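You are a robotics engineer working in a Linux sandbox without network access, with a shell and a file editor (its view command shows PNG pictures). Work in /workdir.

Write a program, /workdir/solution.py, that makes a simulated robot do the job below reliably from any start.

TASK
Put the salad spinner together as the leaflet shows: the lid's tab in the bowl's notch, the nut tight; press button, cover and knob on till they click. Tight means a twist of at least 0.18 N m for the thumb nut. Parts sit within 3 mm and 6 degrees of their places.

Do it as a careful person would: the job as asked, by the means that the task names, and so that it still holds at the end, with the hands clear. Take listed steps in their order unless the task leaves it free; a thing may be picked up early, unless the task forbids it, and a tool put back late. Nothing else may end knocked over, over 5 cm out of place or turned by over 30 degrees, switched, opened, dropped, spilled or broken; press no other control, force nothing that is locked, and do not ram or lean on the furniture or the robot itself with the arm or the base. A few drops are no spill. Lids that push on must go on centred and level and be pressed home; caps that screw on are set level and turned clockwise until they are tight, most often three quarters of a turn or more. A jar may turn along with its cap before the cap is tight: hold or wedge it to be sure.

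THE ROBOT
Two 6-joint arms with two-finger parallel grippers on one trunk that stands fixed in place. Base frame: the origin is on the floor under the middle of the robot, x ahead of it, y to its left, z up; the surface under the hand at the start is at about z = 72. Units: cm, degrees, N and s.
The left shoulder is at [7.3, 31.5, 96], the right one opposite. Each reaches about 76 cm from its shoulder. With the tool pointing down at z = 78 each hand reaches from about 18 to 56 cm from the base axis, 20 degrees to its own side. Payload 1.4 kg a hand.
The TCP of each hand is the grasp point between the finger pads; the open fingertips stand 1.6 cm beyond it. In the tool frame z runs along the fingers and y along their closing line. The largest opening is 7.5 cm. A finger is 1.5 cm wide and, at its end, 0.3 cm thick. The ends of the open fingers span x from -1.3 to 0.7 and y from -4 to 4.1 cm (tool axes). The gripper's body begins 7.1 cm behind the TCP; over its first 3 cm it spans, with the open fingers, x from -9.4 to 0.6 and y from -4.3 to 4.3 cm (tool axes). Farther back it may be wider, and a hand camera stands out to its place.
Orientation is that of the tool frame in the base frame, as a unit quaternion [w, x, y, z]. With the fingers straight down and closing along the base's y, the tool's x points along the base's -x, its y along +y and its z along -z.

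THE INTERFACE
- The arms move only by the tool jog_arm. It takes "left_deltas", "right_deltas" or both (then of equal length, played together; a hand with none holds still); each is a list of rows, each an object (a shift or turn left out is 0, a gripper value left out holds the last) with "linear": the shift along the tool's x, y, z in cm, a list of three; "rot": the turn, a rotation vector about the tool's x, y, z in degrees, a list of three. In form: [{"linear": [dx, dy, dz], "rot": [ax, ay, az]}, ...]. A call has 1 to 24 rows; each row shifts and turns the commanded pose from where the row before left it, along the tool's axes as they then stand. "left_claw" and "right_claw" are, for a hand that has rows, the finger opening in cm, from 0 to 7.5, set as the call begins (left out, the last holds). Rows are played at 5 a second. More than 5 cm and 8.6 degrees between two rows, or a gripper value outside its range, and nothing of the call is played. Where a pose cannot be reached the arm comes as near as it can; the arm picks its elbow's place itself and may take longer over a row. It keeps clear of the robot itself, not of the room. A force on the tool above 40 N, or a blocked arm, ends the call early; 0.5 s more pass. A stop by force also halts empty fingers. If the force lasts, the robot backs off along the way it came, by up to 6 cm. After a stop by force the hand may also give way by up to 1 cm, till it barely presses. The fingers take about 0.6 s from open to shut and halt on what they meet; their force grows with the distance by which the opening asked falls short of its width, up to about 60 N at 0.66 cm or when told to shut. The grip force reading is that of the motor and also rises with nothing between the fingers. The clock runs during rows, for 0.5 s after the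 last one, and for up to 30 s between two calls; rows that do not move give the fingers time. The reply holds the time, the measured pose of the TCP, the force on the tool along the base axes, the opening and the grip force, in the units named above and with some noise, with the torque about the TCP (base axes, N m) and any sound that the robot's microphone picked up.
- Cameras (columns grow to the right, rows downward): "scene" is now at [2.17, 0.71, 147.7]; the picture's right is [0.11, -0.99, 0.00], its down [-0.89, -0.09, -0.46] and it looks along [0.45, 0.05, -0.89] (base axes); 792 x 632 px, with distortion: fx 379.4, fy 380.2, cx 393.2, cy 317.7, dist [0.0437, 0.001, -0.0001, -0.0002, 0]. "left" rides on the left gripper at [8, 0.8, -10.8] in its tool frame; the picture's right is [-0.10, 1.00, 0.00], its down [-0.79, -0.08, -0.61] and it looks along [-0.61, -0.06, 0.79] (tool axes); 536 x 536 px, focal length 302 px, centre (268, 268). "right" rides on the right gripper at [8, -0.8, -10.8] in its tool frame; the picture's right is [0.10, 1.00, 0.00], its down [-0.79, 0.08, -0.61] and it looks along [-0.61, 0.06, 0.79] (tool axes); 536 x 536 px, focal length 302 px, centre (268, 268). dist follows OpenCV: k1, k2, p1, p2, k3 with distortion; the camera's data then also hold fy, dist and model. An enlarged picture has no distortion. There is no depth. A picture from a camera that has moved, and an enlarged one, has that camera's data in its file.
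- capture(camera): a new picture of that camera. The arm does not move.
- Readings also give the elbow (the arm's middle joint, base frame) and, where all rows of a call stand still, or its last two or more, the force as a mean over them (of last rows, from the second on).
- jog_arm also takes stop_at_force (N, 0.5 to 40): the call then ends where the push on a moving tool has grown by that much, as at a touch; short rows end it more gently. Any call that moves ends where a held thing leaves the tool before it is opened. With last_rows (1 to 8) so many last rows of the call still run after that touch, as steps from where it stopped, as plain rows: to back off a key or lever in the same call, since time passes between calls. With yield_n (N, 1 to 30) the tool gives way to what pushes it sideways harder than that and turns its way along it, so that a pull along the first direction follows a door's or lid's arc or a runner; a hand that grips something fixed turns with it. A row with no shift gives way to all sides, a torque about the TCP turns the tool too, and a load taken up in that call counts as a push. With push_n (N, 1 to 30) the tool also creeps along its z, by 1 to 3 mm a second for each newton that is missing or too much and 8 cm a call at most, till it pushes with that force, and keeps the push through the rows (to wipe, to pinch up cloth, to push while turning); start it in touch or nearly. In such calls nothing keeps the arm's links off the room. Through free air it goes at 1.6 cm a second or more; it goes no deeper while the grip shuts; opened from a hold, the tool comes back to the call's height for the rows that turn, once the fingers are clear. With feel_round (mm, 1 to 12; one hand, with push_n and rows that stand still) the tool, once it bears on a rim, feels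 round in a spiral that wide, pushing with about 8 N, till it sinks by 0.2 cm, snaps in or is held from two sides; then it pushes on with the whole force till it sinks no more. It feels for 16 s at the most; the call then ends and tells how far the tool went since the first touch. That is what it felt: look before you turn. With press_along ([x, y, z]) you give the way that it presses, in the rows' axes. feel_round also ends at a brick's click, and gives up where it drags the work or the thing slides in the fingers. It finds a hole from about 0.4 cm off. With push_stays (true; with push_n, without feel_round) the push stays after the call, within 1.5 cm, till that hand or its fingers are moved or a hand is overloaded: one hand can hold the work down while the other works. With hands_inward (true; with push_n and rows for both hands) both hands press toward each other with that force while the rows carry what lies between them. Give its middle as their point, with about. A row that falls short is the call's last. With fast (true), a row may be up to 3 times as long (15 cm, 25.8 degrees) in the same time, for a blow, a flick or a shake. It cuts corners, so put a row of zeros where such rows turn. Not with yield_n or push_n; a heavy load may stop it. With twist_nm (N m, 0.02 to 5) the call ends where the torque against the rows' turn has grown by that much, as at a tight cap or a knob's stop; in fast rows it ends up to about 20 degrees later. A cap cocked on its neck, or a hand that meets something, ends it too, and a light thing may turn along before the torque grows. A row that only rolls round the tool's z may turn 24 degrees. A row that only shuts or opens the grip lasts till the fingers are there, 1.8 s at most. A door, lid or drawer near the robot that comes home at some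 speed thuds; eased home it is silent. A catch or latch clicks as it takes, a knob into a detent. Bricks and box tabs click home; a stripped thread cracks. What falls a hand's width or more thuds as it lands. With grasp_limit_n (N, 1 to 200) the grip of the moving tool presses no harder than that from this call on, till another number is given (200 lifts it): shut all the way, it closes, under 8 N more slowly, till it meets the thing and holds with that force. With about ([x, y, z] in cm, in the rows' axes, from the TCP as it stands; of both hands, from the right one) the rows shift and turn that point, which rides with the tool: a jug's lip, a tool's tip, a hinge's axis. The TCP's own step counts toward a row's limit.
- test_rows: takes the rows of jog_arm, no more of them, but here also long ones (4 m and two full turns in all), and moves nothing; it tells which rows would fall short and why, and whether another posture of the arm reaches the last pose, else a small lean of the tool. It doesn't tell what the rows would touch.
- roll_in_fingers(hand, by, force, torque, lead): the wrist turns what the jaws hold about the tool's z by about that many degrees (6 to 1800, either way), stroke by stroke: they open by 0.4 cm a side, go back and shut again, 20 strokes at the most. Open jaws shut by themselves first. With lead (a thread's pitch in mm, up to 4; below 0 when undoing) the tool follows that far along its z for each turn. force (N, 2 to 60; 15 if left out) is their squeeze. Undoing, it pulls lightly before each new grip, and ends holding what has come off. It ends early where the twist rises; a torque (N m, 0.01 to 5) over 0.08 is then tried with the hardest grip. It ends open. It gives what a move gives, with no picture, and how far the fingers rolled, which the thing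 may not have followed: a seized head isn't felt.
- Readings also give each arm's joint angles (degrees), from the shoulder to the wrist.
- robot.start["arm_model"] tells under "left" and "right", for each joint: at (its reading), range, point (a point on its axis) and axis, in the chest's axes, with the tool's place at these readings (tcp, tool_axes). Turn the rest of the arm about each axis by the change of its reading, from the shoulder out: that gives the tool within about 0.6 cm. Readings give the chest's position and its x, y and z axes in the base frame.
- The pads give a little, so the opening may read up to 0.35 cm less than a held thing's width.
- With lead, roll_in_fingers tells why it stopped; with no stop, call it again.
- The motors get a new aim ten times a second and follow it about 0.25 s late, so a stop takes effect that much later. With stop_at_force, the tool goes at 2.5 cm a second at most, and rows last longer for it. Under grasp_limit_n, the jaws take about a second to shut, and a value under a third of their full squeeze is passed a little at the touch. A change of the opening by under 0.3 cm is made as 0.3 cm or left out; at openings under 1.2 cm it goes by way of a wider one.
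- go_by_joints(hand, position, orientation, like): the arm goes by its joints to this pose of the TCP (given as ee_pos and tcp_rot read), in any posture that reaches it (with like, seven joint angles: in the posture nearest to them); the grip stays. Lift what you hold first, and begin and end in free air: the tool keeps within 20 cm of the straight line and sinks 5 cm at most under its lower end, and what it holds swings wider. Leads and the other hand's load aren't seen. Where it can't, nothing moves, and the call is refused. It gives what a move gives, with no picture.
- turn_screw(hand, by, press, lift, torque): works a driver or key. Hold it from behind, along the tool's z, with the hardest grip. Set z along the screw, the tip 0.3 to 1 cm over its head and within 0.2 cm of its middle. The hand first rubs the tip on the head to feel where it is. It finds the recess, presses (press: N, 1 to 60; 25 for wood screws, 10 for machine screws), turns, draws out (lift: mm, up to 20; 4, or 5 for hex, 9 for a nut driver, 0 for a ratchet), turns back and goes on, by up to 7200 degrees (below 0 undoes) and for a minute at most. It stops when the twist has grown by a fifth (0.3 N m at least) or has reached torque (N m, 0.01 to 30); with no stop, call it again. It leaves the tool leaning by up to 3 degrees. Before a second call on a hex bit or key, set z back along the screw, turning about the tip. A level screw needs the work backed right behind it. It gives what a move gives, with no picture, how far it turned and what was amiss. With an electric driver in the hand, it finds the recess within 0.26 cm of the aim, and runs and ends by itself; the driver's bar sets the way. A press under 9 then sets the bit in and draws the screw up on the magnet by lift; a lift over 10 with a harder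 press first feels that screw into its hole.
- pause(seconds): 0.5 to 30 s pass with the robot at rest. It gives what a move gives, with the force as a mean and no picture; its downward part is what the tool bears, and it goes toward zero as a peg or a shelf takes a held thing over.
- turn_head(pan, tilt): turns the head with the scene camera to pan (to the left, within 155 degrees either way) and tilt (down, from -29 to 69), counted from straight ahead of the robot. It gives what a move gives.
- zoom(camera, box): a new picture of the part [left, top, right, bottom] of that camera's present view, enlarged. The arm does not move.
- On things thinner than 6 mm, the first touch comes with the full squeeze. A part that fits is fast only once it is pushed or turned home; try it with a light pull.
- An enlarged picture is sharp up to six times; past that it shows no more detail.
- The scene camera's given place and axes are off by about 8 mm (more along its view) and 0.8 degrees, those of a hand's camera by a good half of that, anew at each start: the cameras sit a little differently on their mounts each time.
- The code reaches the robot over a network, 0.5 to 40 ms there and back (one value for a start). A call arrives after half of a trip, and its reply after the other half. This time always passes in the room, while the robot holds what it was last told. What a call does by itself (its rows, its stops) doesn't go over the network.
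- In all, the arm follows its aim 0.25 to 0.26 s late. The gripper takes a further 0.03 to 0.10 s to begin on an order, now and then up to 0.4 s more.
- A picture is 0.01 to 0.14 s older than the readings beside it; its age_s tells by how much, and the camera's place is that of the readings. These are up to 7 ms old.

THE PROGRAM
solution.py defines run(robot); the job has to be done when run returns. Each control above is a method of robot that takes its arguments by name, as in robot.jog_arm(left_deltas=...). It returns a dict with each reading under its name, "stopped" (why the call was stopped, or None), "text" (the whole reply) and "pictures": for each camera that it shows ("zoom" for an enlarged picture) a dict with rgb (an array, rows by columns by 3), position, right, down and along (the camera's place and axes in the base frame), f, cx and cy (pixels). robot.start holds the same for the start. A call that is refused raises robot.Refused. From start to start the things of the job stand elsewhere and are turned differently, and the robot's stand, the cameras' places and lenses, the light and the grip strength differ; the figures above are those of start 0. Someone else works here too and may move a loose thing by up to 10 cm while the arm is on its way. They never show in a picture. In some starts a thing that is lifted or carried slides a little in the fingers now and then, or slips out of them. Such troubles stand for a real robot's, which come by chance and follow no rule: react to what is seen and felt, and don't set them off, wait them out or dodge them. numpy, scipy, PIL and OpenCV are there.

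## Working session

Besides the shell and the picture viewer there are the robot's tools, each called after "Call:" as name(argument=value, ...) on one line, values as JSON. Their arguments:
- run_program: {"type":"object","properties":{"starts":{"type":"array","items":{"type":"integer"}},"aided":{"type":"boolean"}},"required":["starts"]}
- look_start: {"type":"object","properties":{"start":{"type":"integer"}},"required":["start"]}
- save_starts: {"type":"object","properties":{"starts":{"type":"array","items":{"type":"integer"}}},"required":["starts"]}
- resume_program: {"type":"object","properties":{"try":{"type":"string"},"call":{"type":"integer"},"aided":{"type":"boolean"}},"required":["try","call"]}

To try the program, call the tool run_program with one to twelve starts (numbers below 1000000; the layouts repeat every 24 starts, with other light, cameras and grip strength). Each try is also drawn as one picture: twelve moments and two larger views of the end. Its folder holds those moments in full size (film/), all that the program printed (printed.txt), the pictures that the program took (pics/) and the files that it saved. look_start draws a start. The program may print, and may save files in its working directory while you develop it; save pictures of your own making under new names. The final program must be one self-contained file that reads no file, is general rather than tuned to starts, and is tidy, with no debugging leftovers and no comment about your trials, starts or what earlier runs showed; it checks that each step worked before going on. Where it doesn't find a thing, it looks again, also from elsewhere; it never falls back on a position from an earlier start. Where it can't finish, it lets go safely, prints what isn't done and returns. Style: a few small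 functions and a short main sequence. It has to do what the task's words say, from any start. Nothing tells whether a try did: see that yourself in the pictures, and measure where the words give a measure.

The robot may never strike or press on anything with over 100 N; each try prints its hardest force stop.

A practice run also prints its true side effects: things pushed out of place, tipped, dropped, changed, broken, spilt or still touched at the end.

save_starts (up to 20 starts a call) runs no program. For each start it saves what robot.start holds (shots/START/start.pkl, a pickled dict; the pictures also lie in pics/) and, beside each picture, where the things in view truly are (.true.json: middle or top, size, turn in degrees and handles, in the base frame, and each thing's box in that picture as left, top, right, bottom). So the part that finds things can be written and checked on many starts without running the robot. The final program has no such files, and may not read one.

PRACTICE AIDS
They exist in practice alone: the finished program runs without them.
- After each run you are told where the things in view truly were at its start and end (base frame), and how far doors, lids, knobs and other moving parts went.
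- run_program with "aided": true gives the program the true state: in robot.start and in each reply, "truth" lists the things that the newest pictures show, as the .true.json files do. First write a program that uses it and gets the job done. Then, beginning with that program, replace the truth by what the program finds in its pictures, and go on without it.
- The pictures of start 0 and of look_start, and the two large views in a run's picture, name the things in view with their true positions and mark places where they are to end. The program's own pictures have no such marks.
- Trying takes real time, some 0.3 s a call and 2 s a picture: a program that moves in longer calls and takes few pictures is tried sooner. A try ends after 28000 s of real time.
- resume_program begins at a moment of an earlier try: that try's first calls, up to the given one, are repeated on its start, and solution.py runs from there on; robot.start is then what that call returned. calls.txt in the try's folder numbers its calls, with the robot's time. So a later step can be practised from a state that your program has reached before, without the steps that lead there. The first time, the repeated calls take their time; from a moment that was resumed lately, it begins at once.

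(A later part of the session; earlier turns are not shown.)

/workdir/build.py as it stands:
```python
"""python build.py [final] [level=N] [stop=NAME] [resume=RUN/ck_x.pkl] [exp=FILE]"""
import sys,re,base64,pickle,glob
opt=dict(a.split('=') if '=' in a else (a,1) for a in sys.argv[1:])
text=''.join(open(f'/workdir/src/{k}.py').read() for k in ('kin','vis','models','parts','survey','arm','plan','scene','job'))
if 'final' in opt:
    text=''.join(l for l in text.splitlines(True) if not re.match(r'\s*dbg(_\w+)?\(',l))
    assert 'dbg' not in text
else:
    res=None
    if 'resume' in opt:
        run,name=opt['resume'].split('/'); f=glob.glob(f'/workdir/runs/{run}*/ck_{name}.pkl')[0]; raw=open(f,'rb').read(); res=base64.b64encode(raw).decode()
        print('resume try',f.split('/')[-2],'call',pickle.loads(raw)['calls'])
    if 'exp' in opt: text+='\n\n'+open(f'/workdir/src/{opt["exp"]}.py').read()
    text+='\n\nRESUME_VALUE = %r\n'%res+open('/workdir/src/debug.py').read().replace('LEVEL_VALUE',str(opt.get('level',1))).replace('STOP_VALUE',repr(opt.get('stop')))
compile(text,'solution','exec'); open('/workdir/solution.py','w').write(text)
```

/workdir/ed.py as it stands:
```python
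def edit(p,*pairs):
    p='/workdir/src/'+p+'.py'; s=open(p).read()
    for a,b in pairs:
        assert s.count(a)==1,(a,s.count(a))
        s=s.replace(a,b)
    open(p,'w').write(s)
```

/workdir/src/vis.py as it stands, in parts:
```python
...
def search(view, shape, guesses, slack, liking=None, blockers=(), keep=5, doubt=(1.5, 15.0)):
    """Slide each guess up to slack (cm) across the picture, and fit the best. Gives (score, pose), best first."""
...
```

Call:
run_program(starts=[199,201,203,208,209,210,211,212,213,214,215,216])

```text
start 199: the program ran to its end; ended at 1493 s after 1135 calls; force stops 0; side effects: none; picture: runs/073_start199/film.png
truly, at the start (base frame, cm): spinner basket middle [57.0, -33.0, 76.5], turned -90.0 degrees; drive plate middle [54.3, -53.4, 75.2], turned 2.0 degrees; spinner lid middle [58.0, 15.7, 76.0], turned -88.0 degrees; bearing bush middle [41.0, 6.0, 73.5], turned -76.0 degrees; small gear middle [44.1, 13.1, 73.6], turned -85.0 degrees; large gear middle [42.3, 22.7, 74.6], turned -88.0 degrees; crank arm middle [40.1, -38.0, 74.1], turned -49.0 degrees; brake button middle [45.5, 31.6, 74.0], turned -86.0 degrees; gear cover middle [35.1, -24.9, 74.0], turned 51.0 degrees; thumb nut middle [37.1, -55.6, 73.3], turned -63.0 degrees; crank knob middle [64.2, 29.9, 74.0], turned -133.0 degrees; right drying board middle [52.5, -43.0, 72.4], turned -90.0 degrees; left drying board middle [53.6, 20.6, 72.4], turned -88.0 degrees
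truly, at the end (base frame, cm): spinner basket middle [54.2, -12.5, 76.6], turned -55.0 degrees; spinner lid middle [54.0, -12.7, 84.4], turned -93.0 degrees; bearing bush middle [54.2, -12.6, 82.3], turned -156.0 degrees; small gear middle [54.2, -12.6, 83.9], turned -115.0 degrees; large gear middle [54.0, -16.2, 84.8], turned -82.0 degrees; crank arm middle [54.1, -18.8, 87.0], turned -87.0 degrees; brake button middle [54.5, -6.7, 83.5], turned -121.0 degrees; gear cover middle [54.1, -14.7, 83.8], turned -93.0 degrees; thumb nut middle [54.0, -16.1, 87.3], turned -122.0 degrees; crank knob middle [54.3, -21.7, 88.2], turned -151.0 degrees; right drying board middle [52.5, -43.0, 72.4], turned -90.0 degrees
The basket: it is not where it was. Trying again.
The bush: it does not sit right. Trying again.
The spinner is together.
real time 1862 s, cpu 192 s, calls 1135

start 201: the program ran to its end; ended at 1627 s after 1305 calls; force stops 0; side effects: none; picture: runs/073_start201/film.png
truly, at the start (base frame, cm): spinner basket middle [60.4, -14.8, 76.5], turned -91.0 degrees; drive plate middle [63.3, -37.0, 75.2], turned 72.0 degrees; spinner lid middle [57.4, 30.5, 76.0], turned -87.0 degrees; bearing bush middle [39.1, 23.3, 73.5], turned -177.0 degrees; small gear middle [44.1, 51.0, 73.3], turned -127.0 degrees; large gear middle [36.9, 46.4, 74.4], turned -20.0 degrees; crank arm middle [38.7, -41.0, 74.1], turned 64.0 degrees; brake button middle [43.7, 29.3, 74.0], turned 161.0 degrees; gear cover middle [37.6, 12.6, 73.6], turned -73.0 degrees; thumb nut middle [41.5, -33.1, 73.5], turned -89.0 degrees; crank knob middle [56.1, 46.1, 74.0], turned 90.0 degrees; right drying board middle [52.1, -24.4, 72.4], turned -89.0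 degrees; spinner bowl middle [55.0, 8.0, 76.9], turned -90.0 degrees; left drying board middle [52.9, 35.3, 72.4], turned -87.0 degrees
truly, at the end (base frame, cm): spinner basket middle [54.9, 7.9, 76.6], turned -62.0 degrees; drive plate middle [54.9, 7.9, 82.1], turned 120.0 degrees; spinner lid middle [54.6, 7.9, 84.4], turned -90.0 degrees; bearing bush middle [54.9, 7.9, 82.3], turned -175.0 degrees; small gear middle [54.9, 7.9, 83.9], turned 122.0 degrees; large gear middle [54.8, 4.4, 84.8], turned -94.0 degrees; crank arm middle [54.4, 1.8, 87.0], turned -98.0 degrees; brake button middle [54.9, 13.9, 83.5], turned 149.0 degrees; gear cover middle [54.8, 5.8, 83.8], turned -91.0 degrees; thumb nut middle [54.8, 4.4, 87.3], turned -76.0 degrees; crank knob middle [54.0, -1.0, 88.3], turned -109.0 degrees
The crank: the right arm stopped in row 5 (right hand): the held thing left the tool; the commanded pose is now the measured one. Trying again.
The knob: the left arm stopped in row 6 (left hand): the held thing left the tool; the commanded pose is now the measured one. Trying again.
The spinner is together.
real time 1972 s, cpu 240 s, calls 1305

start 203: the program ran to its end; ended at 1539 s after 1205 calls; force stops 0; side effects: none; picture: runs/073_start203/film.png
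truly, at the start (base frame, cm): spinner basket middle [59.7, -25.4, 76.5], turned 95.0 degrees; drive plate middle [64.4, -46.1, 75.2], turned -162.0 degrees; spinner lid middle [58.5, 20.3, 76.0], turned -88.0 degrees; bearing bush middle [37.0, 13.6, 72.7], turned -71.0 degrees; small gear middle [41.1, 18.8, 73.6], turned 97.0 degrees; large gear middle [42.7, 27.2, 74.6], turned -88.0 degrees; crank arm middle [36.9, -33.5, 74.1], turned 69.0 degrees; brake button middle [43.9, 37.5, 74.0], turned -119.0 degrees; gear cover middle [39.5, -21.0, 74.4], turned 126.0 degrees; thumb nut middle [38.5, -50.1, 73.5], turned -105.0 degrees; crank knob middle [56.0, 39.7, 73.9], turned -145.0 degrees; right drying board middle [51.7, -35.5, 72.4], turned -89.0 degrees; left drying board middle [54.0, 25.1, 72.4], turned -88.0 degrees
truly, at the end (base frame, cm): spinner basket middle [54.6, -2.5, 76.6], turned 121.0 degrees; spinner lid middle [54.3, -2.5, 84.4], turned -92.0 degrees; bearing bush middle [54.5, -2.5, 82.3], turned -96.0 degrees; small gear middle [54.5, -2.5, 83.9], turned 49.0 degrees; large gear middle [54.5, -6.0, 84.8], turned -84.0 degrees; crank arm middle [54.9, -8.6, 87.0], turned -81.0 degrees; brake button middle [54.8, 3.5, 83.5], turned -168.0 degrees; gear cover middle [54.5, -4.6, 83.8], turned -92.0 degrees; thumb nut middle [54.4, -6.0, 87.3], turned -71.0 degrees; crank knob middle [55.3, -11.4, 88.3], turned -71.0 degrees; right drying board middle [51.7, -35.5, 72.4], turned -89.0 degrees
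The knob: it is not where it was. Trying again.
The spinner is together.
real time 1920 s, cpu 217 s, calls 1205

start 208: the program ran to its end; ended at 1324 s after 1012 calls; force stops 0; side effects: none; picture: runs/073_start208/film.png
truly, at the start (base frame, cm): spinner basket middle [59.4, -21.4, 76.5], turned 8.0 degrees; drive plate middle [53.6, -41.7, 75.2], turned 85.0 degrees; spinner lid middle [55.9, 28.7, 76.0], turned -89.0 degrees; bearing bush middle [39.8, 25.0, 73.5], turned -81.0 degrees; small gear middle [37.6, 31.2, 73.6], turned 8.0 degrees; large gear middle [38.4, 37.4, 74.6], turned 43.0 degrees; crank arm middle [39.4, -23.9, 74.1], turned -172.0 degrees; brake button middle [36.8, 47.0, 74.0], turned 89.0 degrees; gear cover middle [37.7, -9.0, 74.1], turned 6.0 degrees; thumb nut middle [38.0, -38.5, 73.5], turned 55.0 degrees; crank knob middle [53.1, 47.0, 74.0], turned 34.0 degrees; spinner bowl middle [55.0, 3.0, 76.9], turned -90.0 degrees; right drying board middle [51.4, -29.6, 72.4], turned -89.0 degrees; left drying board middle [51.5, 33.7, 72.4], turned -89.0 degrees
truly, at the end (base frame, cm): spinner basket middle [54.6, 2.7, 76.6], turned 36.0 degrees; spinner lid middle [54.5, 2.6, 84.4], turned -90.0 degrees; bearing bush middle [54.7, 2.7, 82.3], turned -125.0 degrees; small gear middle [54.7, 2.7, 83.9], turned -50.0 degrees; large gear middle [54.7, -0.7, 84.8], turned -7.0 degrees; crank arm middle [54.3, -3.3, 87.0], turned -98.0 degrees; brake button middle [54.7, 8.6, 83.5], turned 33.0 degrees; gear cover middle [54.7, 0.6, 83.8], turned -90.0 degrees; thumb nut middle [54.7, -0.8, 87.3], turned 81.0 degrees; crank knob middle [53.9, -6.1, 88.3], turned 66.0 degrees; left drying board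 middle [51.5, 33.7, 72.4], turned -89.0 degrees
The spinner is together.
real time 1631 s, cpu 161 s, calls 1012

start 209: the program ran to its end; ended at 1564 s after 1183 calls; force stops 0; side effects: none; picture: runs/073_start209/film.png
truly, at the start (base frame, cm): spinner basket middle [55.7, -23.3, 76.5], turned -84.0 degrees; drive plate middle [67.4, -44.3, 75.2], turned 155.0 degrees; spinner lid middle [60.5, 24.1, 76.0], turned -88.0 degrees; bearing bush middle [45.2, 16.2, 73.5], turned -88.0 degrees; small gear middle [49.2, 40.1, 73.6], turned 11.0 degrees; large gear middle [45.5, 27.8, 74.6], turned -60.0 degrees; crank arm middle [38.1, -36.5, 74.1], turned -80.0 degrees; brake button middle [37.1, 31.0, 73.2], turned -144.0 degrees; gear cover middle [35.8, -18.5, 74.3], turned 147.0 degrees; thumb nut middle [39.1, -53.2, 73.3], turned -19.0 degrees; crank knob middle [61.0, 37.1, 74.0], turned 50.0 degrees; right drying board middle [52.4, -33.7, 72.4], turned -84.0 degrees; spinner bowl middle [55.0, -2.0, 76.9], turned -90.0 degrees; left drying board middle [56.0, 29.0, 72.4], turned -88.0 degrees
truly, at the end (base frame, cm): spinner basket middle [54.9, -2.2, 76.6], turned -57.0 degrees; drive plate middle [54.8, -2.2, 82.1], turned -151.0 degrees; spinner lid middle [54.5, -2.3, 84.4], turned -91.0 degrees; bearing bush middle [54.8, -2.3, 82.3], turned -123.0 degrees; small gear middle [54.8, -2.2, 83.9], turned -53.0 degrees; large gear middle [54.7, -5.8, 84.8], turned -97.0 degrees; crank arm middle [54.3, -8.4, 87.0], turned -99.0 degrees; brake button middle [54.8, 3.7, 83.5], turned -177.0 degrees; gear cover middle [54.7, -4.4, 83.8], turned -91.0 degrees; thumb nut middle [54.7, -5.8, 87.3], turned -3.0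 degrees; crank knob middle [53.8, -11.2, 88.3], turned -99.0 degrees
The spinner is together.
real time 1971 s, cpu 280 s, calls 1183

start 210: the program ran to its end; ended at 1452 s after 1125 calls; force stops 0; side effects: none; picture: runs/073_start210/film.png
truly, at the start (base frame, cm): spinner basket middle [57.4, -23.5, 76.5], turned -90.0 degrees; drive plate middle [64.6, -43.5, 75.2], turned 97.0 degrees; spinner lid middle [56.8, 20.5, 76.0], turned -90.0 degrees; bearing bush middle [40.7, 17.1, 73.5], turned 160.0 degrees; small gear middle [37.1, 26.0, 73.4], turned -10.0 degrees; large gear middle [41.4, 34.1, 74.6], turned 56.0 degrees; crank arm middle [36.8, -23.2, 73.9], turned 132.0 degrees; brake button middle [36.4, 11.9, 73.2], turned -6.0 degrees; gear cover middle [36.8, -5.5, 73.6], turned 164.0 degrees; thumb nut middle [36.3, -41.0, 72.7], turned -95.0 degrees; left drying board middle [52.5, 25.5, 72.4], turned -90.0 degrees; right drying board middle [52.9, -33.5, 72.4], turned -90.0 degrees; spinner bowl middle [55.0, -2.0, 76.9], turned -90.0 degrees
truly, at the end (base frame, cm): spinner basket middle [54.8, -2.3, 76.6], turned -76.0 degrees; spinner lid middle [54.5, -2.3, 84.4], turned -93.0 degrees; bearing bush middle [54.8, -2.3, 82.3], turned 121.0 degrees; small gear middle [54.8, -2.3, 83.9], turned -113.0 degrees; large gear middle [54.6, -5.7, 84.8], turned -11.0 degrees; crank arm middle [54.0, -8.3, 87.0], turned -103.0 degrees; brake button middle [55.0, 3.7, 83.5], turned -9.0 degrees; gear cover middle [54.6, -4.3, 83.8], turned -92.0 degrees; thumb nut middle [54.5, -5.7, 87.3], turned -66.0 degrees; crank knob middle [53.3, -11.1, 88.3], turned -75.0 degrees
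The spinner is together.
real time 1785 s, cpu 187 s, calls 1125

start 211: the program ran to its end; ended at 1517 s after 1154 calls; force stops 0; side effects: none; picture: runs/073_start211/film.png
truly, at the start (base frame, cm): spinner basket middle [59.4, -27.2, 76.5], turned 3.0 degrees; drive plate middle [57.0, -48.0, 75.2], turned -90.0 degrees; spinner lid middle [61.1, 14.9, 76.0], turned 4.0 degrees; bearing bush middle [36.6, 29.0, 73.1], turned -94.0 degrees; small gear middle [38.6, 11.5, 73.6], turned 47.0 degrees; large gear middle [43.3, 24.3, 74.6], turned -138.0 degrees; crank arm middle [40.8, -40.7, 74.1], turned 67.0 degrees; brake button middle [41.4, 37.5, 73.2], turned -48.0 degrees; gear cover middle [36.0, -24.3, 74.2], turned -107.0 degrees; thumb nut middle [37.0, -53.5, 73.3], turned 145.0 degrees; crank knob middle [57.6, 32.2, 74.0], turned 153.0 degrees; right drying board middle [52.5, -38.0, 72.4], turned -90.0 degrees; left drying board middle [52.5, 20.5, 72.4], turned -90.0 degrees
truly, at the end (base frame, cm): spinner basket middle [54.5, -7.4, 76.6], turned 16.0 degrees; spinner lid middle [54.3, -7.4, 84.4], turned -92.0 degrees; bearing bush middle [54.5, -7.4, 82.3], turned 151.0 degrees; small gear middle [54.4, -7.4, 83.9], turned -41.0 degrees; large gear middle [54.5, -10.9, 84.8], turned -173.0 degrees; crank arm middle [54.9, -13.4, 87.0], turned -81.0 degrees; brake button middle [54.8, -1.4, 83.5], turned -180.0 degrees; gear cover middle [54.5, -9.4, 83.8], turned -92.0 degrees; thumb nut middle [54.4, -10.8, 87.3], turned -178.0 degrees; crank knob middle [55.3, -16.3, 88.3], turned -137.0 degrees
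The spinner is together.
real time 1822 s, cpu 189 s, calls 1154

start 212: the program ran to its end; ended at 2128 s after 1736 calls; force stops 0; side effects: none; picture: runs/073_start212/film.png
truly, at the start (base frame, cm): spinner basket middle [63.0, -29.5, 76.5], turned -92.0 degrees; drive plate middle [71.1, -52.3, 75.2], turned 148.0 degrees; spinner lid middle [64.4, 18.4, 76.0], turned -80.0 degrees; bearing bush middle [45.3, 6.5, 72.7], turned -85.0 degrees; small gear middle [49.2, 15.2, 73.6], turned -80.0 degrees; large gear middle [43.0, 20.1, 74.2], turned 89.0 degrees; crank arm middle [42.2, -39.0, 73.9], turned -121.0 degrees; brake button middle [49.8, 31.4, 74.0], turned 135.0 degrees; gear cover middle [42.0, -12.6, 73.6], turned -78.0 degrees; thumb nut middle [41.9, -52.1, 73.2], turned 113.0 degrees; crank knob middle [55.0, 35.3, 74.0], turned 162.0 degrees; right drying board middle [58.0, -39.3, 72.4], turned -92.0 degrees
truly, at the end (base frame, cm): spinner basket middle [59.9, -6.6, 76.6], turned -75.0 degrees; spinner lid middle [59.7, -6.6, 84.4], turned -106.0 degrees; small gear middle [59.9, -6.6, 83.9], turned -82.0 degrees; large gear middle [59.0, -10.0, 84.8], turned 65.0 degrees; crank arm middle [58.1, -12.4, 87.0], turned -112.0 degrees; brake button middle [61.6, -0.9, 83.5], turned 99.0 degrees; gear cover middle [59.4, -8.6, 83.8], turned -106.0 degrees; thumb nut middle [59.0, -10.0, 87.3], turned 94.0 degrees; crank knob middle [57.0, -15.1, 88.3], turned 127.0 degrees
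The basket: it is not where it was. Trying again.
The bush: it does not sit right. Trying again.
The bush: it does not sit right. Trying again.
The bush: it does not sit right. Trying again.
The bush: it does not sit right. Trying again.
The bush: it does not sit right. Trying again.
The bush: it does not sit right. Trying again.
The bush: it does not sit right. Trying again.
The cover: the right arm stopped in row 24 (right hand): the held thing left the tool; the commanded pose is now the measured one. Trying again.
The spinner is together.
real time 2298 s, cpu 321 s, calls 1736

start 213: the program ran to its end; ended at 1468 s after 1142 calls; force stops 0; side effects: none; picture: runs/073_start213/film.png
truly, at the start (base frame, cm): spinner basket middle [57.8, -15.2, 76.5], turned 10.0 degrees; drive plate middle [55.1, -36.5, 75.2], turned 93.0 degrees; spinner lid middle [61.0, 33.4, 76.0], turned -87.0 degrees; bearing bush middle [44.8, 48.8, 73.5], turned -99.0 degrees; small gear middle [38.3, 31.6, 73.6], turned 27.0 degrees; large gear middle [42.2, 39.6, 74.6], turned -96.0 degrees; crank arm middle [41.1, -42.9, 74.1], turned 6.0 degrees; brake button middle [36.4, 20.8, 73.2], turned -27.0 degrees; gear cover middle [36.0, -5.1, 74.1], turned 56.0 degrees; thumb nut middle [39.6, -36.9, 73.5], turned 141.0 degrees; crank knob middle [58.2, 48.7, 74.0], turned 91.0 degrees; left drying board middle [53.1, 36.0, 72.4], turned -96.0 degrees; spinner bowl middle [55.0, 8.0, 76.9], turned -90.0 degrees; right drying board middle [51.0, -23.7, 72.4], turned -87.0 degrees
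truly, at the end (base frame, cm): spinner basket middle [54.7, 7.8, 76.6], turned 28.0 degrees; spinner lid middle [54.5, 7.8, 84.4], turned -89.0 degrees; bearing bush middle [54.6, 7.8, 82.3], turned 147.0 degrees; small gear middle [54.7, 7.8, 83.9], turned -21.0 degrees; large gear middle [54.7, 4.3, 84.8], turned 174.0 degrees; crank arm middle [54.4, 1.7, 87.0], turned -99.0 degrees; brake button middle [54.6, 13.8, 83.5], turned -29.0 degrees; gear cover middle [54.7, 5.7, 83.8], turned -89.0 degrees; thumb nut middle [54.7, 4.3, 87.3], turned 172.0 degrees; crank knob middle [53.9, -1.1, 88.3], turned -25.0 degrees
The spinner is together.
real time 1763 s, cpu 178 s, calls 1142

start 214: the program ran to its end; ended at 1501 s after 1166 calls; force stops 0; side effects: none; picture: runs/073_start214/film.png
truly, at the start (base frame, cm): spinner basket middle [56.9, -17.5, 76.5], turned -90.0 degrees; drive plate middle [56.9, -37.5, 75.2], turned -90.0 degrees; spinner lid middle [57.6, 24.5, 76.0], turned -89.0 degrees; bearing bush middle [43.8, 45.5, 73.1], turned 41.0 degrees; small gear middle [40.7, 24.4, 73.6], turned 81.0 degrees; large gear middle [39.5, 31.2, 74.6], turned -169.0 degrees; crank arm middle [41.6, -26.6, 74.1], turned -90.0 degrees; brake button middle [43.3, 38.7, 74.0], turned -104.0 degrees; gear cover middle [37.7, -15.7, 74.4], turned -138.0 degrees; thumb nut middle [36.8, -34.0, 73.2], turned 147.0 degrees; crank knob middle [64.0, 38.2, 74.0], turned -71.0 degrees; spinner bowl middle [55.0, 3.0, 76.9], turned -90.0 degrees; left drying board middle [53.3, 29.5, 72.4], turned -89.0 degrees; right drying board middle [52.4, -27.5, 72.4], turned -90.0 degrees
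truly, at the end (base frame, cm): spinner basket middle [54.7, 2.7, 76.6], turned -59.0 degrees; drive plate middle [54.6, 2.7, 82.1], turned -61.0 degrees; spinner lid middle [54.4, 2.7, 84.4], turned -92.0 degrees; bearing bush middle [54.6, 2.7, 82.3], turned -89.0 degrees; small gear middle [54.6, 2.7, 83.9], turned 37.0 degrees; large gear middle [54.5, -0.8, 84.8], turned 172.0 degrees; crank arm middle [54.1, -3.4, 87.0], turned -100.0 degrees; brake button middle [54.8, 8.7, 83.5], turned -153.0 degrees; gear cover middle [54.6, 0.6, 83.8], turned -93.0 degrees; thumb nut middle [54.5, -0.8, 87.3], turned -169.0 degrees; crank knob middle [53.6, -6.2, 88.3], turned -176.0 degrees
The spinner is together.
real time 1852 s, cpu 212 s, calls 1166

start 215: the program ran to its end; ended at 1530 s after 1172 calls; force stops 0; side effects: none; picture: runs/073_start215/film.png
truly, at the start (base frame, cm): spinner basket middle [56.1, -18.6, 76.5], turned -89.0 degrees; drive plate middle [60.9, -41.1, 75.2], turned -176.0 degrees; spinner lid middle [56.7, 26.2, 76.0], turned -101.0 degrees; bearing bush middle [35.6, 21.7, 73.1], turned 179.0 degrees; small gear middle [43.6, 26.6, 73.6], turned -52.0 degrees; large gear middle [38.2, 38.5, 74.3], turned 143.0 degrees; crank arm middle [40.2, -33.0, 74.1], turned 44.0 degrees; brake button middle [47.7, 41.0, 74.0], turned -3.0 degrees; gear cover middle [38.7, 2.5, 73.6], turned 74.0 degrees; thumb nut middle [37.6, -42.3, 73.5], turned 153.0 degrees; crank knob middle [55.3, 44.5, 74.0], turned 7.0 degrees; left drying board middle [53.4, 31.9, 72.4], turned -101.0 degrees; spinner bowl middle [55.0, 3.0, 76.9], turned -90.0 degrees; right drying board middle [51.8, -28.7, 72.4], turned -89.0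 degrees
truly, at the end (base frame, cm): spinner basket middle [54.7, 2.7, 76.6], turned -76.0 degrees; drive plate middle [54.7, 2.7, 82.1], turned -120.0 degrees; spinner lid middle [54.5, 2.7, 84.4], turned -91.0 degrees; bearing bush middle [54.6, 2.7, 82.3], turned -147.0 degrees; small gear middle [54.7, 2.7, 83.9], turned -115.0 degrees; large gear middle [54.6, -0.8, 84.8], turned 82.0 degrees; crank arm middle [54.0, -3.3, 87.0], turned -103.0 degrees; brake button middle [54.7, 8.7, 83.5], turned -33.0 degrees; gear cover middle [54.7, 0.6, 83.8], turned -91.0 degrees; thumb nut middle [54.6, -0.8, 87.3], turned 135.0 degrees; crank knob middle [53.3, -6.1, 88.2], turned -137.0 degrees
The spinner is together.
real time 1861 s, cpu 188 s, calls 1172

start 216: the program ran to its end; ended at 1281 s after 1000 calls; force stops 0; side effects: none; picture: runs/073_start216/film.png
truly, at the start (base frame, cm): spinner basket middle [58.3, -13.8, 76.5], turned -86.0 degrees; drive plate middle [57.7, -37.7, 75.2], turned 83.0 degrees; spinner lid middle [56.3, 30.5, 76.0], turned -94.0 degrees; bearing bush middle [38.3, 24.3, 73.5], turned 130.0 degrees; small gear middle [44.7, 45.8, 73.6], turned -143.0 degrees; large gear middle [38.6, 40.0, 74.6], turned -15.0 degrees; crank arm middle [37.7, -18.5, 73.8], turned -67.0 degrees; brake button middle [31.4, 53.2, 73.2], turned 22.0 degrees; gear cover middle [39.3, 8.0, 73.6], turned -76.0 degrees; thumb nut middle [41.1, -39.5, 73.5], turned -150.0 degrees; crank knob middle [57.4, 45.3, 74.0], turned 139.0 degrees; spinner bowl middle [55.0, 8.0, 76.9], turned -90.0 degrees; right drying board middle [54.5, -24.1, 72.4], turned -86.0 degrees; left drying board middle [52.4, 35.8, 72.4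], turned -94.0 degrees
truly, at the end (base frame, cm): spinner basket middle [54.8, 7.7, 76.6], turned -70.0 degrees; spinner lid middle [54.5, 7.7, 84.4], turned -91.0 degrees; bearing bush middle [54.7, 7.7, 82.3], turned 125.0 degrees; small gear middle [54.8, 7.7, 83.9], turned -140.0 degrees; large gear middle [54.7, 4.2, 84.8], turned -99.0 degrees; crank arm middle [54.2, 1.7, 87.0], turned -103.0 degrees; brake button middle [54.8, 13.7, 83.5], turned 14.0 degrees; gear cover middle [54.7, 5.6, 83.8], turned -91.0 degrees; thumb nut middle [54.7, 4.2, 87.3], turned -124.0 degrees; crank knob middle [53.5, -1.2, 88.3], turned 53.0 degrees
The spinner is together.
real time 1609 s, cpu 160 s, calls 1000
```

```bash
cd /workdir; grep "bush" runs/073_start212/log.txt | grep "plan\|PECK\|INSPECT\|MISHAP\|refind\|find" | cut -c1-175 | head -60; grep " down \[" runs/073_start212/log.txt | head -12
```

```text
  27    9   find bush [44.4  6.6 73.2] 0.93 (44.45 6.44 72.22 t0.2 y3.7)
 259  277   refind bush 0.93 (44.42 6.43 72.26 t0.5 y3.2)
 292  317   refind bush 0.93 (44.44 6.44 72.24 t0.3 y2.8)
 292  317   plan bush right home cost 0.69 q [ 43.24  50.93   1.76 -90.08   3.04   4.08] [ 26.75  54.94 -30.01 -60.19 -13.17 -19.24] grip [-0.47 -0.47  1.99]
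 334  359   PECK bush 3.05 to [ 0.2  -0.04  2.3  -0.22 -1.07 -0.17]
 342  364   PECK bush 1.65 to [-0.15  0.04  0.83  0.13  0.37 -0.47]
 352  371   INSPECT bush 0.81 (59.87 -6.23 82.02 t8.8 y-41.9) [0.29 0.33 8.77] yaw 0.03
 352  371   MISHAP bush it does not sit right
 357  380   refind bush 0.87 (59.81 -6.22 82.00 t8.9 y-41.8)
 362  388   INSPECT bush 0.83 (59.74 -6.20 82.06 t8.7 y-41.9) [0.2  0.37 8.73] yaw -0.48
 365  397   plan bush right home cost 2.01 q [ 18.59  51.59 -22.08 -67.3   26.97  37.31] [ 26.7   54.7  -30.12 -59.95 -12.87 -18.76] grip [ 0.17 -0.64  2.24]
 408  438   PECK bush 3.05 to [ 0.13 -0.06  2.22  0.21 -1.1  -1.83]
 418  444   PECK bush 1.65 to [ 0.08  0.19  0.91  0.3  -0.08  0.14]
 428  451   INSPECT bush 0.78 (59.73 -6.13 82.07 t13.5 y-97.1) [ 0.24  0.38 13.47] yaw 0.33
 428  451   MISHAP bush it does not sit right
 433  461   refind bush 0.87 (59.70 -6.16 82.03 t13.2 y-98.4)
 438  470   INSPECT bush 0.78 (59.67 -6.13 82.05 t13.6 y-104.6) [ 0.27  0.36 13.58] yaw 0.15
 441  479   plan bush right home cost 1.95 q [ 17.46  49.16 -13.87 -77.92  30.05  32.74] [ 26.64  54.48 -29.11 -60.88 -12.47 -18.13] grip [ 0.64 -0.17  1.99]
 481  519   PECK bush 3.05 to [ 0.22 -0.04  2.36 -0.53 -1.23  1.19]
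 491  525   PECK bush 1.65 to [-0.06  0.14  0.57 -0.19  0.49  1.72]
 501  533   INSPECT bush 0.78 (59.52 -6.14 82.08 t12.5 y-160.7) [ 0.22  0.39 12.52] yaw 0.07
 501  533   MISHAP bush it does not sit right
 506  544   refind bush 0.83 (59.54 -6.18 82.06 t13.2 y-161.9)
 511  552   INSPECT bush 0.82 (59.55 -6.17 82.04 t13.0 y-159.7) [ 0.24  0.35 12.96] yaw -0.27
 514  562   plan bush right home cost 2.44 q [ 15.76  55.17 -27.51 -62.76  36.63  37.76] [ 26.44  53.98 -28.71 -61.06 -11.61 -16.78] grip [0.47 0.47 2.24]
 545  594   PECK bush 3.05 to [-0.12  0.04  2.17  0.44 -0.79 -1.17]
 552  598   PECK bush 1.65 to [-0.17  0.04  1.05  0.23  0.34  0.02]
 562  606   INSPECT bush 0.78 (59.54 -6.19 82.08 t12.7 y136.4) [ 0.21  0.39 12.69] yaw -0.23
 562  606   MISHAP bush it does not sit right
 567  616   refind bush 0.84 (59.55 -6.21 82.05 t13.2 y136.5)
 572  624   INSPECT bush 0.81 (59.54 -6.21 82.05 t12.8 y139.6) [ 0.23  0.36 12.76] yaw -0.02
 575  633   plan bush right home cost 2.05 q [ 17.54  49.45 -15.81 -75.94  26.87  20.94] [ 26.42  53.86 -28.47 -61.19 -11.56 -16.7 ] grip [0.   0.66 2.24]
 613  671   PECK bush 3.05 to [ 0.14 -0.06  2.27 -0.05 -0.93 -0.79]
 621  676   PECK bush 1.65 to [0.01 0.15 1.03 0.23 0.12 0.17]
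 631  683   INSPECT bush 0.79 (59.55 -6.24 82.11 t9.8 y95.9) [0.2  0.42 9.8 ] yaw 0.24
 631  683   MISHAP bush it does not sit right
 636  693   refind bush 0.86 (59.53 -6.24 82.05 t10.3 y97.8)
 641  701   INSPECT bush 0.81 (59.46 -6.25 82.11 t9.8 y91.1) [0.2  0.43 9.83] yaw -0.16
 644  710   plan bush right home cost 1.43 q [ 17.73  51.61 -21.03 -68.68  29.32  34.28] [ 26.52  53.84 -27.87 -61.69 -11.83 -17.12] grip [-0.57  0.33  1.99]
 684  748   PECK bush 3.05 to [-0.13 -0.03  2.12 -0.11 -0.14 -0.05]
 694  755   PECK bush 1.65 to [ 0.    0.11  1.02  0.41 -0.06 -0.33]
 704  762   INSPECT bush 0.79 (59.51 -6.25 82.08 t12.4 y31.0) [ 0.22  0.4  12.35] yaw -0.31
 704  762   MISHAP bush it does not sit right
 709  772   refind bush 0.88 (59.49 -6.31 82.04 t12.4 y30.5)
 714  781   INSPECT bush 0.80 (59.47 -6.29 82.05 t12.5 y36.1) [ 0.26  0.37 12.54] yaw -0.28
 717  790   plan bush right home cost 2.93 q [ 17.56  49.37 -16.07 -73.22  30.78  39.94] [ 26.36  53.24 -27.3  -61.88 -11.11 -16.01] grip [-0.57 -0.33  2.24]
 750  824   PECK bush 3.05 to [-0.14  0.12  2.43  0.49 -0.66  0.1 ]
 757  828   PECK bush 1.65 to [-0.07  0.01  0.98  0.21  0.21 -0.12]
 767  836   INSPECT bush 0.81 (59.31 -6.45 82.05 t9.5 y-22.6) [0.03 0.37 9.45] yaw 0.01
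 767  836   MISHAP bush it does not sit right
 772  846   refind bush 0.91 (60.34 -6.59 80.95 t10.2 y-22.5)
 777  855   INSPECT bush 0.83 (59.35 -6.46 82.00 t9.7 y-22.4) [0.12 0.31 9.68] yaw -0.25
 780  864   plan bush right home cost 2.51 q [ 31.74  54.76 -28.12 -59.73 -34.33 -44.08] [ 26.19  52.85 -26.54 -62.5  -10.24 -14.66] grip [-0.66  0.    2.24]
 814  899   PECK bush 3.05 to [-0.32  0.03  2.29  0.45 -0.17 -0.22]
 823  904   PECK bush 1.65 to [-0.27  0.    0.64  0.14  0.53 -0.04]
 830  909   INSPECT bush 0.81 (59.33 -6.46 81.65 t0.1 y7.9) [0.11 0.03 0.11] yaw 0.08
 132  148   down [-0.01  0.02  0.92 -0.92  0.43 -1.1 ]
 195  209   down [-0.09 -0.02  0.22  0.15  0.61  0.3 ]
 249  265   down [ 0.01 -0.05  0.06  0.47 -0.4   0.66]
 347  367   down [ 0.15  0.06  0.62  0.11 -0.31 -0.38]
 423  447   down [ 0.24  0.23  0.64  0.41 -0.27  0.2 ]
 496  529   down [ 0.06  0.09  0.53 -0.39  0.01  1.75]
 557  602   down [0.02 0.18 0.62 0.32 0.02 0.18]
 626  679   down [ 0.32  0.25  0.62  0.46 -0.07  0.29]
 699  758   down [ 0.38  0.16  0.61  0.63 -0.81 -0.28]
 762  832   down [ 0.    0.1   0.54  0.19  0.07 -0.04]
 825  905   down [-0.15  0.    0.12  0.15  0.05 -0.05]
 928 1016   down [ 0.09 -0.03 -0.02 -0.22  0.49 -0.57]
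```

```bash
cd /workdir && python - <<'E'
import cv2,numpy as np,glob
fs=sorted(glob.glob('runs/073_start212/v*_inspect_bush.jpg'))
print(len(fs))
fs=fs[:3]+fs[-3:]+sorted(glob.glob('runs/073_start199/v*_inspect_bush.jpg'))[:2]
ims=[cv2.resize(cv2.imread(f),(400,400)) for f in fs]
while len(ims)<8: ims.append(ims[0]*0)
cv2.imwrite('v/a.png',np.r_[np.concatenate(ims[:4],1),np.concatenate(ims[4:],1)])
E
```

```text
15
```

View /workdir/v/a.png

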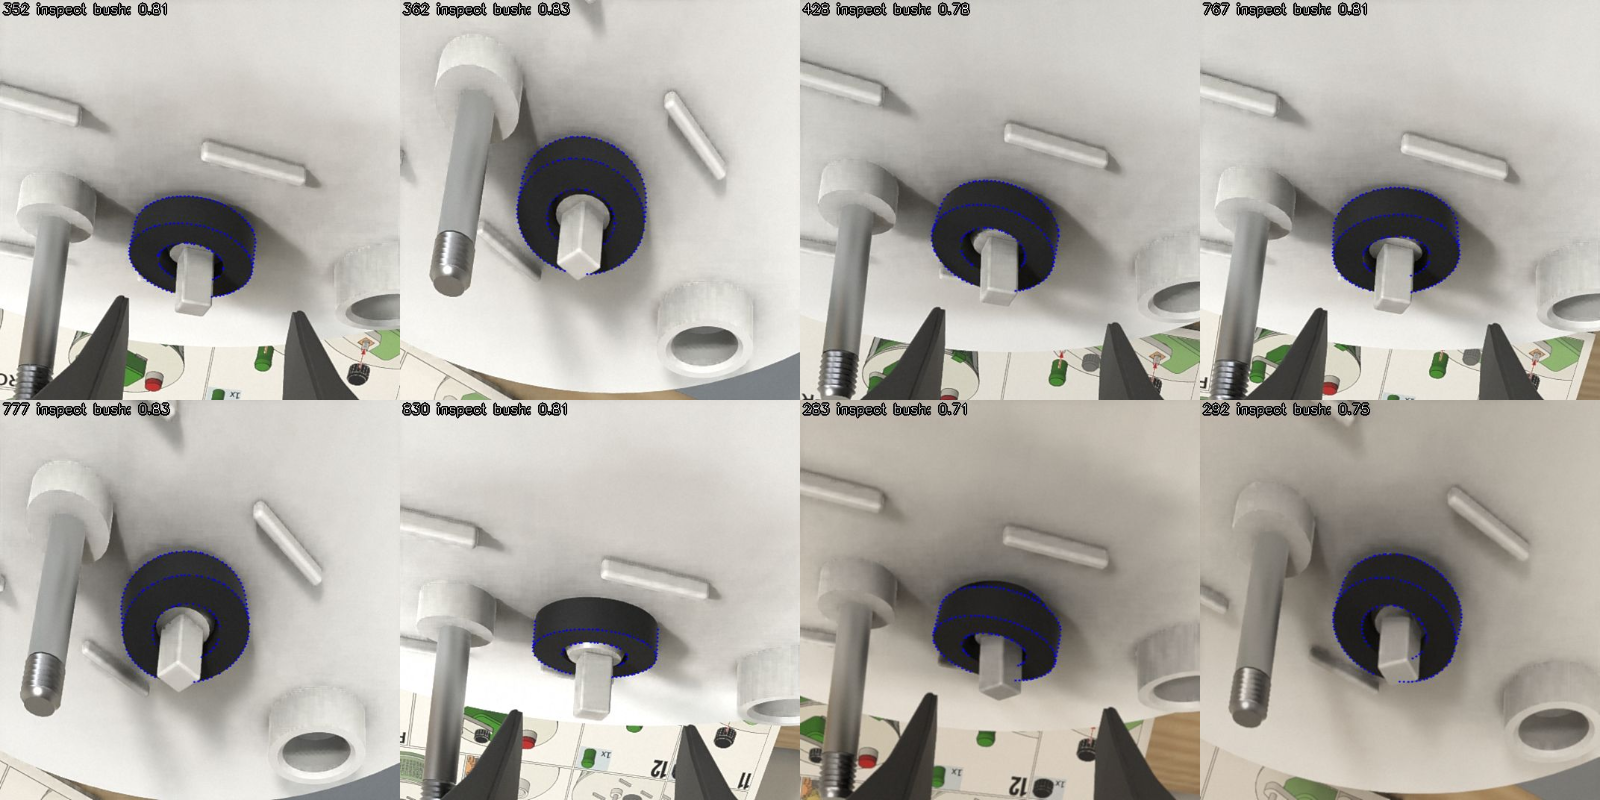

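```bash
cd /workdir && cat > an80.py <<'E'
import glob,re,numpy as np,collections
np.set_printoptions(precision=2,suppress=True,linewidth=200)
num=lambda s:np.array(re.search(r'\[(.*?)\]',s)[1].split(),float)
rows=collections.defaultdict(list)
for d in sorted(glob.glob('runs/06[0134]_*')+glob.glob('runs/07[023]_*')):
    pk=dn=None
    for l in open(d+'/log.txt'):
        if 'PECK' in l: pk=num(l)
        elif '  down [' in l: dn=num(l)
        elif 'INSPECT' in l and dn is not None:
            n=re.search(r'INSPECT (.*?) \d',l)[1]; rows[n].append((d[5:],pk,dn,num(l))); dn=None
for n,r in rows.items():
    D=np.array([x[2][:3] for x in r]); print(n,len(r),'down z pct',np.percentile(D[:,2],[5,50,90,95,100]))
print()
for d,pk,dn,ins in rows['bush']:
    if dn[2]>0.35 or ins[1]>0.25: print(d,pk[:3],dn[:3],ins)
ok=np.array([np.r_[x[1][:3],x[2][:3]] for x in rows['bush'] if x[2][2]<=0.35]); print(ok.mean(0),ok.std(0))
for n in rows:
    if n!='bush':
        for d,pk,dn,ins in rows[n]:
            lim=(0.6,0.15,0.8) if n in('basket','drive plate','lid') else (0.3,0.25,8)
            if np.any(ins>lim): print(n,d,pk[:3],dn[:3],ins)
E
python an80.py; sed -n 40,62p src/models.py; awk '$1>=334 && $1<=352' runs/073_start212/log.txt | cut -c1-150
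```

```text
basket 83 down z pct [0.79 1.02 1.16 1.2  1.38]
drive plate 81 down z pct [-0.03  0.04  0.17  0.23  0.34]
lid 81 down z pct [-0.03  0.03  0.09  0.12  0.2 ]
bush 92 down z pct [0.15 0.42 0.63 0.64 0.68]
small gear 81 down z pct [-0.04 -0.01  0.05  0.07  0.12]
large gear 81 down z pct [-0.01  0.04  0.06  0.07  0.08]
button 81 down z pct [0.04 0.08 0.12 0.13 0.24]
cover 80 down z pct [0.11 0.14 0.18 0.2  0.23]
crank 81 down z pct [0.06 0.07 0.09 0.09 0.14]
nut 79 down z pct [-0.09 -0.05 -0.01 -0.01  0.02]
knob 78 down z pct [0.11 0.23 0.34 0.37 0.53]

060_start130 [-0.19  0.    0.78] [-0.07  0.    0.42] [0.06 0.   0.06]
060_start131 [-0.13  0.02  0.76] [0.01 0.05 0.61] [0.05 0.   0.15]
060_start134 [0.13 0.03 0.65] [0.48 0.03 0.59] [0.1  0.03 0.02]
060_start135 [-0.26  0.04  0.93] [0.01 0.05 0.56] [0.11 0.01 0.3 ]
060_start138 [-0.19  0.01  0.7 ] [-0.05  0.03  0.46] [0.05 0.   0.15]
060_start140 [ 0.05 -0.01  0.96] [0.16 0.01 0.61] [0.13 0.47 9.29]
060_start141 [-0.16  0.01  0.62] [0.4  0.01 0.63] [0.02 0.01 0.29]
061_start143 [-0.14  0.02  0.9 ] [0.14 0.   0.64] [0.04 0.   0.21]
061_start144 [-0.21  0.04  0.86] [0.28 0.04 0.68] [0.05 0.01 0.15]
061_start146 [-0.26 -0.    1.03] [-0.15  0.    0.49] [0.04 0.   0.19]
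061_start150 [-0.07 -0.01  0.58] [-0.    0.01  0.59] [0.04 0.01 0.16]
061_start151 [-0.07  0.01  0.82] [0.08 0.01 0.65] [0.09 0.   0.06]
063_start155 [-0.15 -0.01  0.51] [-0.01  0.02  0.54] [0.02 0.04 0.16]
063_start156 [-0.24 -0.01  0.67] [-0.06  0.    0.56] [0.04 0.   0.15]
063_start160 [-0.13 -0.04  0.9 ] [ 0.18 -0.02  0.61] [0.04 0.   0.11]
063_start164 [-0.07  0.09  0.59] [0.03 0.03 0.48] [0.13 0.05 0.03]
063_start166 [-0.37  0.02  0.6 ] [-0.21  0.01  0.55] [0.08 0.32 9.27]
063_start167 [-0.21  0.02  0.62] [-0.06  0.05  0.42] [0.02 0.   0.13]
063_start169 [-0.14 -0.03  0.58] [-0.1   0.01  0.54] [0.   0.01 0.1 ]
064_start171 [-0.34  0.01  0.97] [-0.13 -0.    0.45] [0.04 0.02 0.2 ]
064_start173 [ 0.11 -0.02  0.97] [ 0.2  -0.01  0.64] [0.09 0.07 0.17]
064_start174 [-0.15  0.02  0.75] [0.04 0.03 0.59] [0.03 0.01 0.06]
064_start175 [-0.16  0.02  0.89] [-0.01  0.02  0.42] [0.1  0.04 0.18]
064_start176 [-0.19 -0.08  0.62] [ 0.17 -0.1   0.61] [0.11 0.02 0.15]
064_start177 [-0.1   0.04  1.02] [-0.02  0.05  0.59] [0.03 0.01 0.11]
064_start179 [-0.05  0.08  0.84] [0.34 0.1  0.66] [0.06 0.01 0.06]
064_start182 [-0.23 -0.01  0.91] [0.01 0.01 0.43] [0.06 0.   0.22]
064_start183 [-0.28  0.02  0.85] [-0.03  0.03  0.48] [0.06 0.01 0.33]
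070_start185 [-0.17 -0.02  0.91] [-0.16 -0.03  0.39] [0.03 0.01 0.14]
070_start186 [-0.19 -0.01  0.89] [-0.04  0.02  0.54] [0.03 0.   0.07]
070_start187 [-0.18 -0.09  0.92] [0.04 0.03 0.61] [0.08 0.01 0.14]
070_start194 [-0.33  0.03  1.05] [-0.15  0.02  0.4 ] [0.04 0.05 0.4 ]
072_start196 [-0.18  0.01  0.65] [-0.03 -0.01  0.56] [0.12 0.33 8.94]
072_start197 [-0.05  0.03  0.85] [0.33 0.03 0.68] [0.   0.01 0.03]
072_start198 [-0.18 -0.1   0.96] [-0.08 -0.04  0.37] [0.04 0.   0.14]
072_start199 [-0.23 -0.    0.88] [-0.04  0.07  0.5 ] [0.08 0.01 0.25]
072_start204 [-0.16 -0.02  0.91] [ 0.28 -0.01  0.66] [0.05 0.   0.08]
072_start206 [0.03 0.02 0.87] [0.27 0.   0.64] [0.02 0.01 0.11]
073_start199 [-0.22  0.05  0.97] [0.05 0.2  0.61] [0.3  0.41 9.47]
073_start203 [0.07 0.   0.83] [-0.01  0.01  0.58] [0.07 0.01 0.26]
073_start208 [-0.15 -0.03  0.86] [-0.02 -0.02  0.6 ] [0.06 0.01 0.07]
073_start209 [-0.01  0.09  0.94] [-0.01  0.09  0.56] [0.05 0.   0.18]
073_start211 [-0.05 -0.02  0.97] [0.03 0.06 0.56] [0.1  0.05 0.07]
073_start212 [-0.15  0.04  0.83] [0.15 0.06 0.62] [0.29 0.33 8.77]
073_start212 [0.08 0.19 0.91] [0.24 0.23 0.64] [ 0.24  0.38 13.47]
073_start212 [-0.06  0.14  0.57] [0.06 0.09 0.53] [ 0.22  0.39 12.52]
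073_start212 [-0.17  0.04  1.05] [0.02 0.18 0.62] [ 0.21  0.39 12.69]
073_start212 [0.01 0.15 1.03] [0.32 0.25 0.62] [0.2  0.42 9.8 ]
073_start212 [0.   0.11 1.02] [0.38 0.16 0.61] [ 0.22  0.4  12.35]
073_start212 [-0.07  0.01  0.98] [0.   0.1  0.54] [0.03 0.37 9.45]
073_start213 [-0.25  0.03  0.65] [-0.04  0.03  0.42] [0.1  0.05 0.06]
073_start216 [-0.1  -0.01  0.94] [0.02 0.01 0.53] [0.04 0.01 0.19]
[-0.22  0.01  0.77 -0.09  0.02  0.25] [0.09 0.03 0.17 0.05 0.03 0.08]
basket 064_start172 [0.06 0.23 1.37] [0.16 0.34 1.11] [1.87 1.01 0.35]
crank 072_start199 [-0.01 -0.08  0.08] [ 0.04 -0.07  0.09] [1.16 0.6  0.6 ]
crank 072_start199 [-0.11 -0.    0.05] [0.06 0.01 0.06] [1.22 0.13 2.72]
crank 072_start199 [0.01 0.04 0.08] [0.05 0.05 0.08] [0.26 0.42 2.29]
knob 063_start164 [0.04 0.01 0.93] [0.16 0.04 0.24] [0.33 0.13 0.78]
knob 063_start170 [0.01 0.02 0.91] [0.09 0.01 0.15] [0.31 0.08 0.59]
AXLE, BOSS, PIN = (3.456, 0), (-6.0, 0), (5.5, 0)
SHAFT = [lathe((0.77, 0), (0.77, 2.45), (0.62, 2.6)), prism(oblong(0.79, 0.79), 2.6, 4.0)]
SHAPES = {
    'bowl': Shape(
        lathe((8.03, 0), (8.03, 0.37), (9.49, 9.93), (7.6, 1.8), (7.1, 0.9), (6.2, 0.45), (0.01, 0.4), n=72),
        lathe((1.4, 0.55), (1.4, 1.05)), lathe((0.5, 1.05), (0.5, 2.35), (0.1, 2.75), n=24),
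        np.array([[[-0.9, y, 8.85], [0, y, 7.1], [0.9, y, 8.85]] for y in (-9.57, -9.6)])),
    'basket': Shape(
        lathe((7.06, 0), (8.25, 6.52), (8.45, 6.52), (8.45, 7.39), (7.99, 7.39), (7.99, 6.52), (6.7, 1.8), (6.3, 0.9),
              (5.5, 0.3), (0.01, 0.1), n=72),
        lathe((1.3, 0.3), (1.3, 1.08)), mouth(circle(0.56), 1.08)),
    'drive plate': Shape(
        lathe((8.45, -0.3), (8.45, 0), n=72), *SHAFT,
        *[apply(turn(z=45 * k), prism(oblong(6.58, 0.16), 0, 0.13, at=(4.49, 0))) for k in range(8)]),
    'lid': Shape(
        lathe((9.7, -0.4), (9.7, 0), n=72), prism(circle(1.22), -0.2, 0), lathe((0.9, 0), (0.9, 0.85), at=AXLE),
        lathe((0.38, 0.85), (0.38, 5.38), (0.29, 5.48), at=AXLE, n=24),
        lathe((1.5, 0), (1.5, 1.4), at=BOSS), mouth(circle(1.2), 1.4, BOSS),
        *[prism(oblong(2.36, 0.2), 0, 0.32, at=(x, y)) for x in (-0.4, 4.23) for y in (-3.11, 3.11)],
        prism(oblong(2.0, 1.15), -0.8, 0, at=(0, -9.5))),
    'bush': Shape(
        lathe((1.03, 0), (1.15, 0.12), (1.15, 0.6)), lathe((1.6, 0.6), (1.6, 1.4)),
        mouth(circle(0.853), 1.4), mouth(circle(0.853), 0)),
 334  359   lid 0.60 [-0.15 -0.06 -0.08 -0.02 -0.01 -0.02]
 334  359   held 0.79 [ 0.    0.   -0.   -0.01 -0.01 -0.  ] opening 3.01
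 334  359   PECK bush 3.05 to [ 0.2  -0.04  2.3  -0.22 -1.07 -0.17]
 336  360   lid 0.61 [-0.02 -0.01  0.1   0.02 -0.   -0.05]
 336  360   held 0.78 [ 0.   -0.   -0.   -0.    0.01  0.  ] opening 3.01
 336  360   align [-0.12 -0.02  0.17 -0.01  0.48 -0.44]
 342  364   lid 0.64 [-0.   -0.03 -0.12 -0.07  0.08 -0.01]
 342  364   held 0.72 [ 0.01 -0.   -0.   -0.01  0.01  0.  ] opening 3.01
 342  364   PECK bush 1.65 to [-0.15  0.04  0.83  0.13  0.37 -0.47]
 347  367   lid 0.66 [-0.04  0.15 -0.03 -0.08  0.1   0.06]
 347  367   held 0.75 [ 0.01  0.   -0.    0.03 -0.01  0.  ] opening 3.01
 347  367   down [ 0.15  0.06  0.62  0.11 -0.31 -0.38]
 347  367 == checkpoint down bush real 530 cpu 75
 352  371   lid 0.63 [ 0.08 -0.16  0.56 -0.02 -0.21  0.5 ]
 352  371   INSPECT bush 0.81 (59.87 -6.23 82.02 t8.8 y-41.9) [0.29 0.33 8.77] yaw 0.03
 352  371   MISHAP bush it does not sit right
```

```bash
cd /workdir && cp -r src src_ctx15b && python - <<'E'
from ed import edit
edit('parts',("gates=[(3.05, 0.12), (1.65, 0.1)], drop=0.3","gates=[(3.05, 0.12), (1.65, 0.1), (0.62, 0.06)], drop=0.3"))
E
python build.py resume=073_start212/lid stop=bush
```

```text
resume try 073_start212 call 257
```

Call:
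resume_program(try="073_start212", call=257)

```text
start 212: the program ran to its end; ended at 416 s after 146 calls; force stops 0; side effects: none; picture: runs/074_start212/film.png
truly, at the start (base frame, cm): spinner basket middle [63.0, -29.5, 76.5], turned -92.0 degrees; drive plate middle [71.1, -52.3, 75.2], turned 148.0 degrees; spinner lid middle [64.4, 18.4, 76.0], turned -80.0 degrees; bearing bush middle [45.3, 6.5, 72.7], turned -85.0 degrees; small gear middle [49.2, 15.2, 73.6], turned -80.0 degrees; large gear middle [43.0, 20.1, 74.2], turned 89.0 degrees; crank arm middle [42.2, -39.0, 73.9], turned -121.0 degrees; brake button middle [49.8, 31.4, 74.0], turned 135.0 degrees; gear cover middle [42.0, -12.6, 73.6], turned -78.0 degrees; thumb nut middle [41.9, -52.1, 73.2], turned 113.0 degrees; crank knob middle [55.0, 35.3, 74.0], turned 162.0 degrees; right drying board middle [58.0, -39.3, 72.4], turned -92.0 degrees
truly, at the end (base frame, cm): spinner basket middle [60.3, -6.3, 76.6], turned -98.0 degrees; drive plate middle [60.2, -6.4, 82.1], turned 171.0 degrees; spinner lid middle [60.0, -6.4, 84.4], turned -101.0 degrees; bearing bush middle [60.2, -6.3, 82.3], turned -133.0 degrees; small gear middle [49.2, 15.2, 73.6], turned -80.0 degrees; large gear middle [43.0, 20.1, 74.2], turned 89.0 degrees; crank arm middle [42.2, -39.0, 73.9], turned -121.0 degrees; brake button middle [49.8, 31.4, 74.0], turned 135.0 degrees; gear cover middle [42.0, -12.6, 73.6], turned -78.0 degrees; thumb nut middle [41.9, -52.1, 73.2], turned 113.0 degrees; crank knob middle [55.0, 35.3, 74.0], turned 162.0 degrees
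stopped early
real time 223 s, cpu 26 s, calls 403
```

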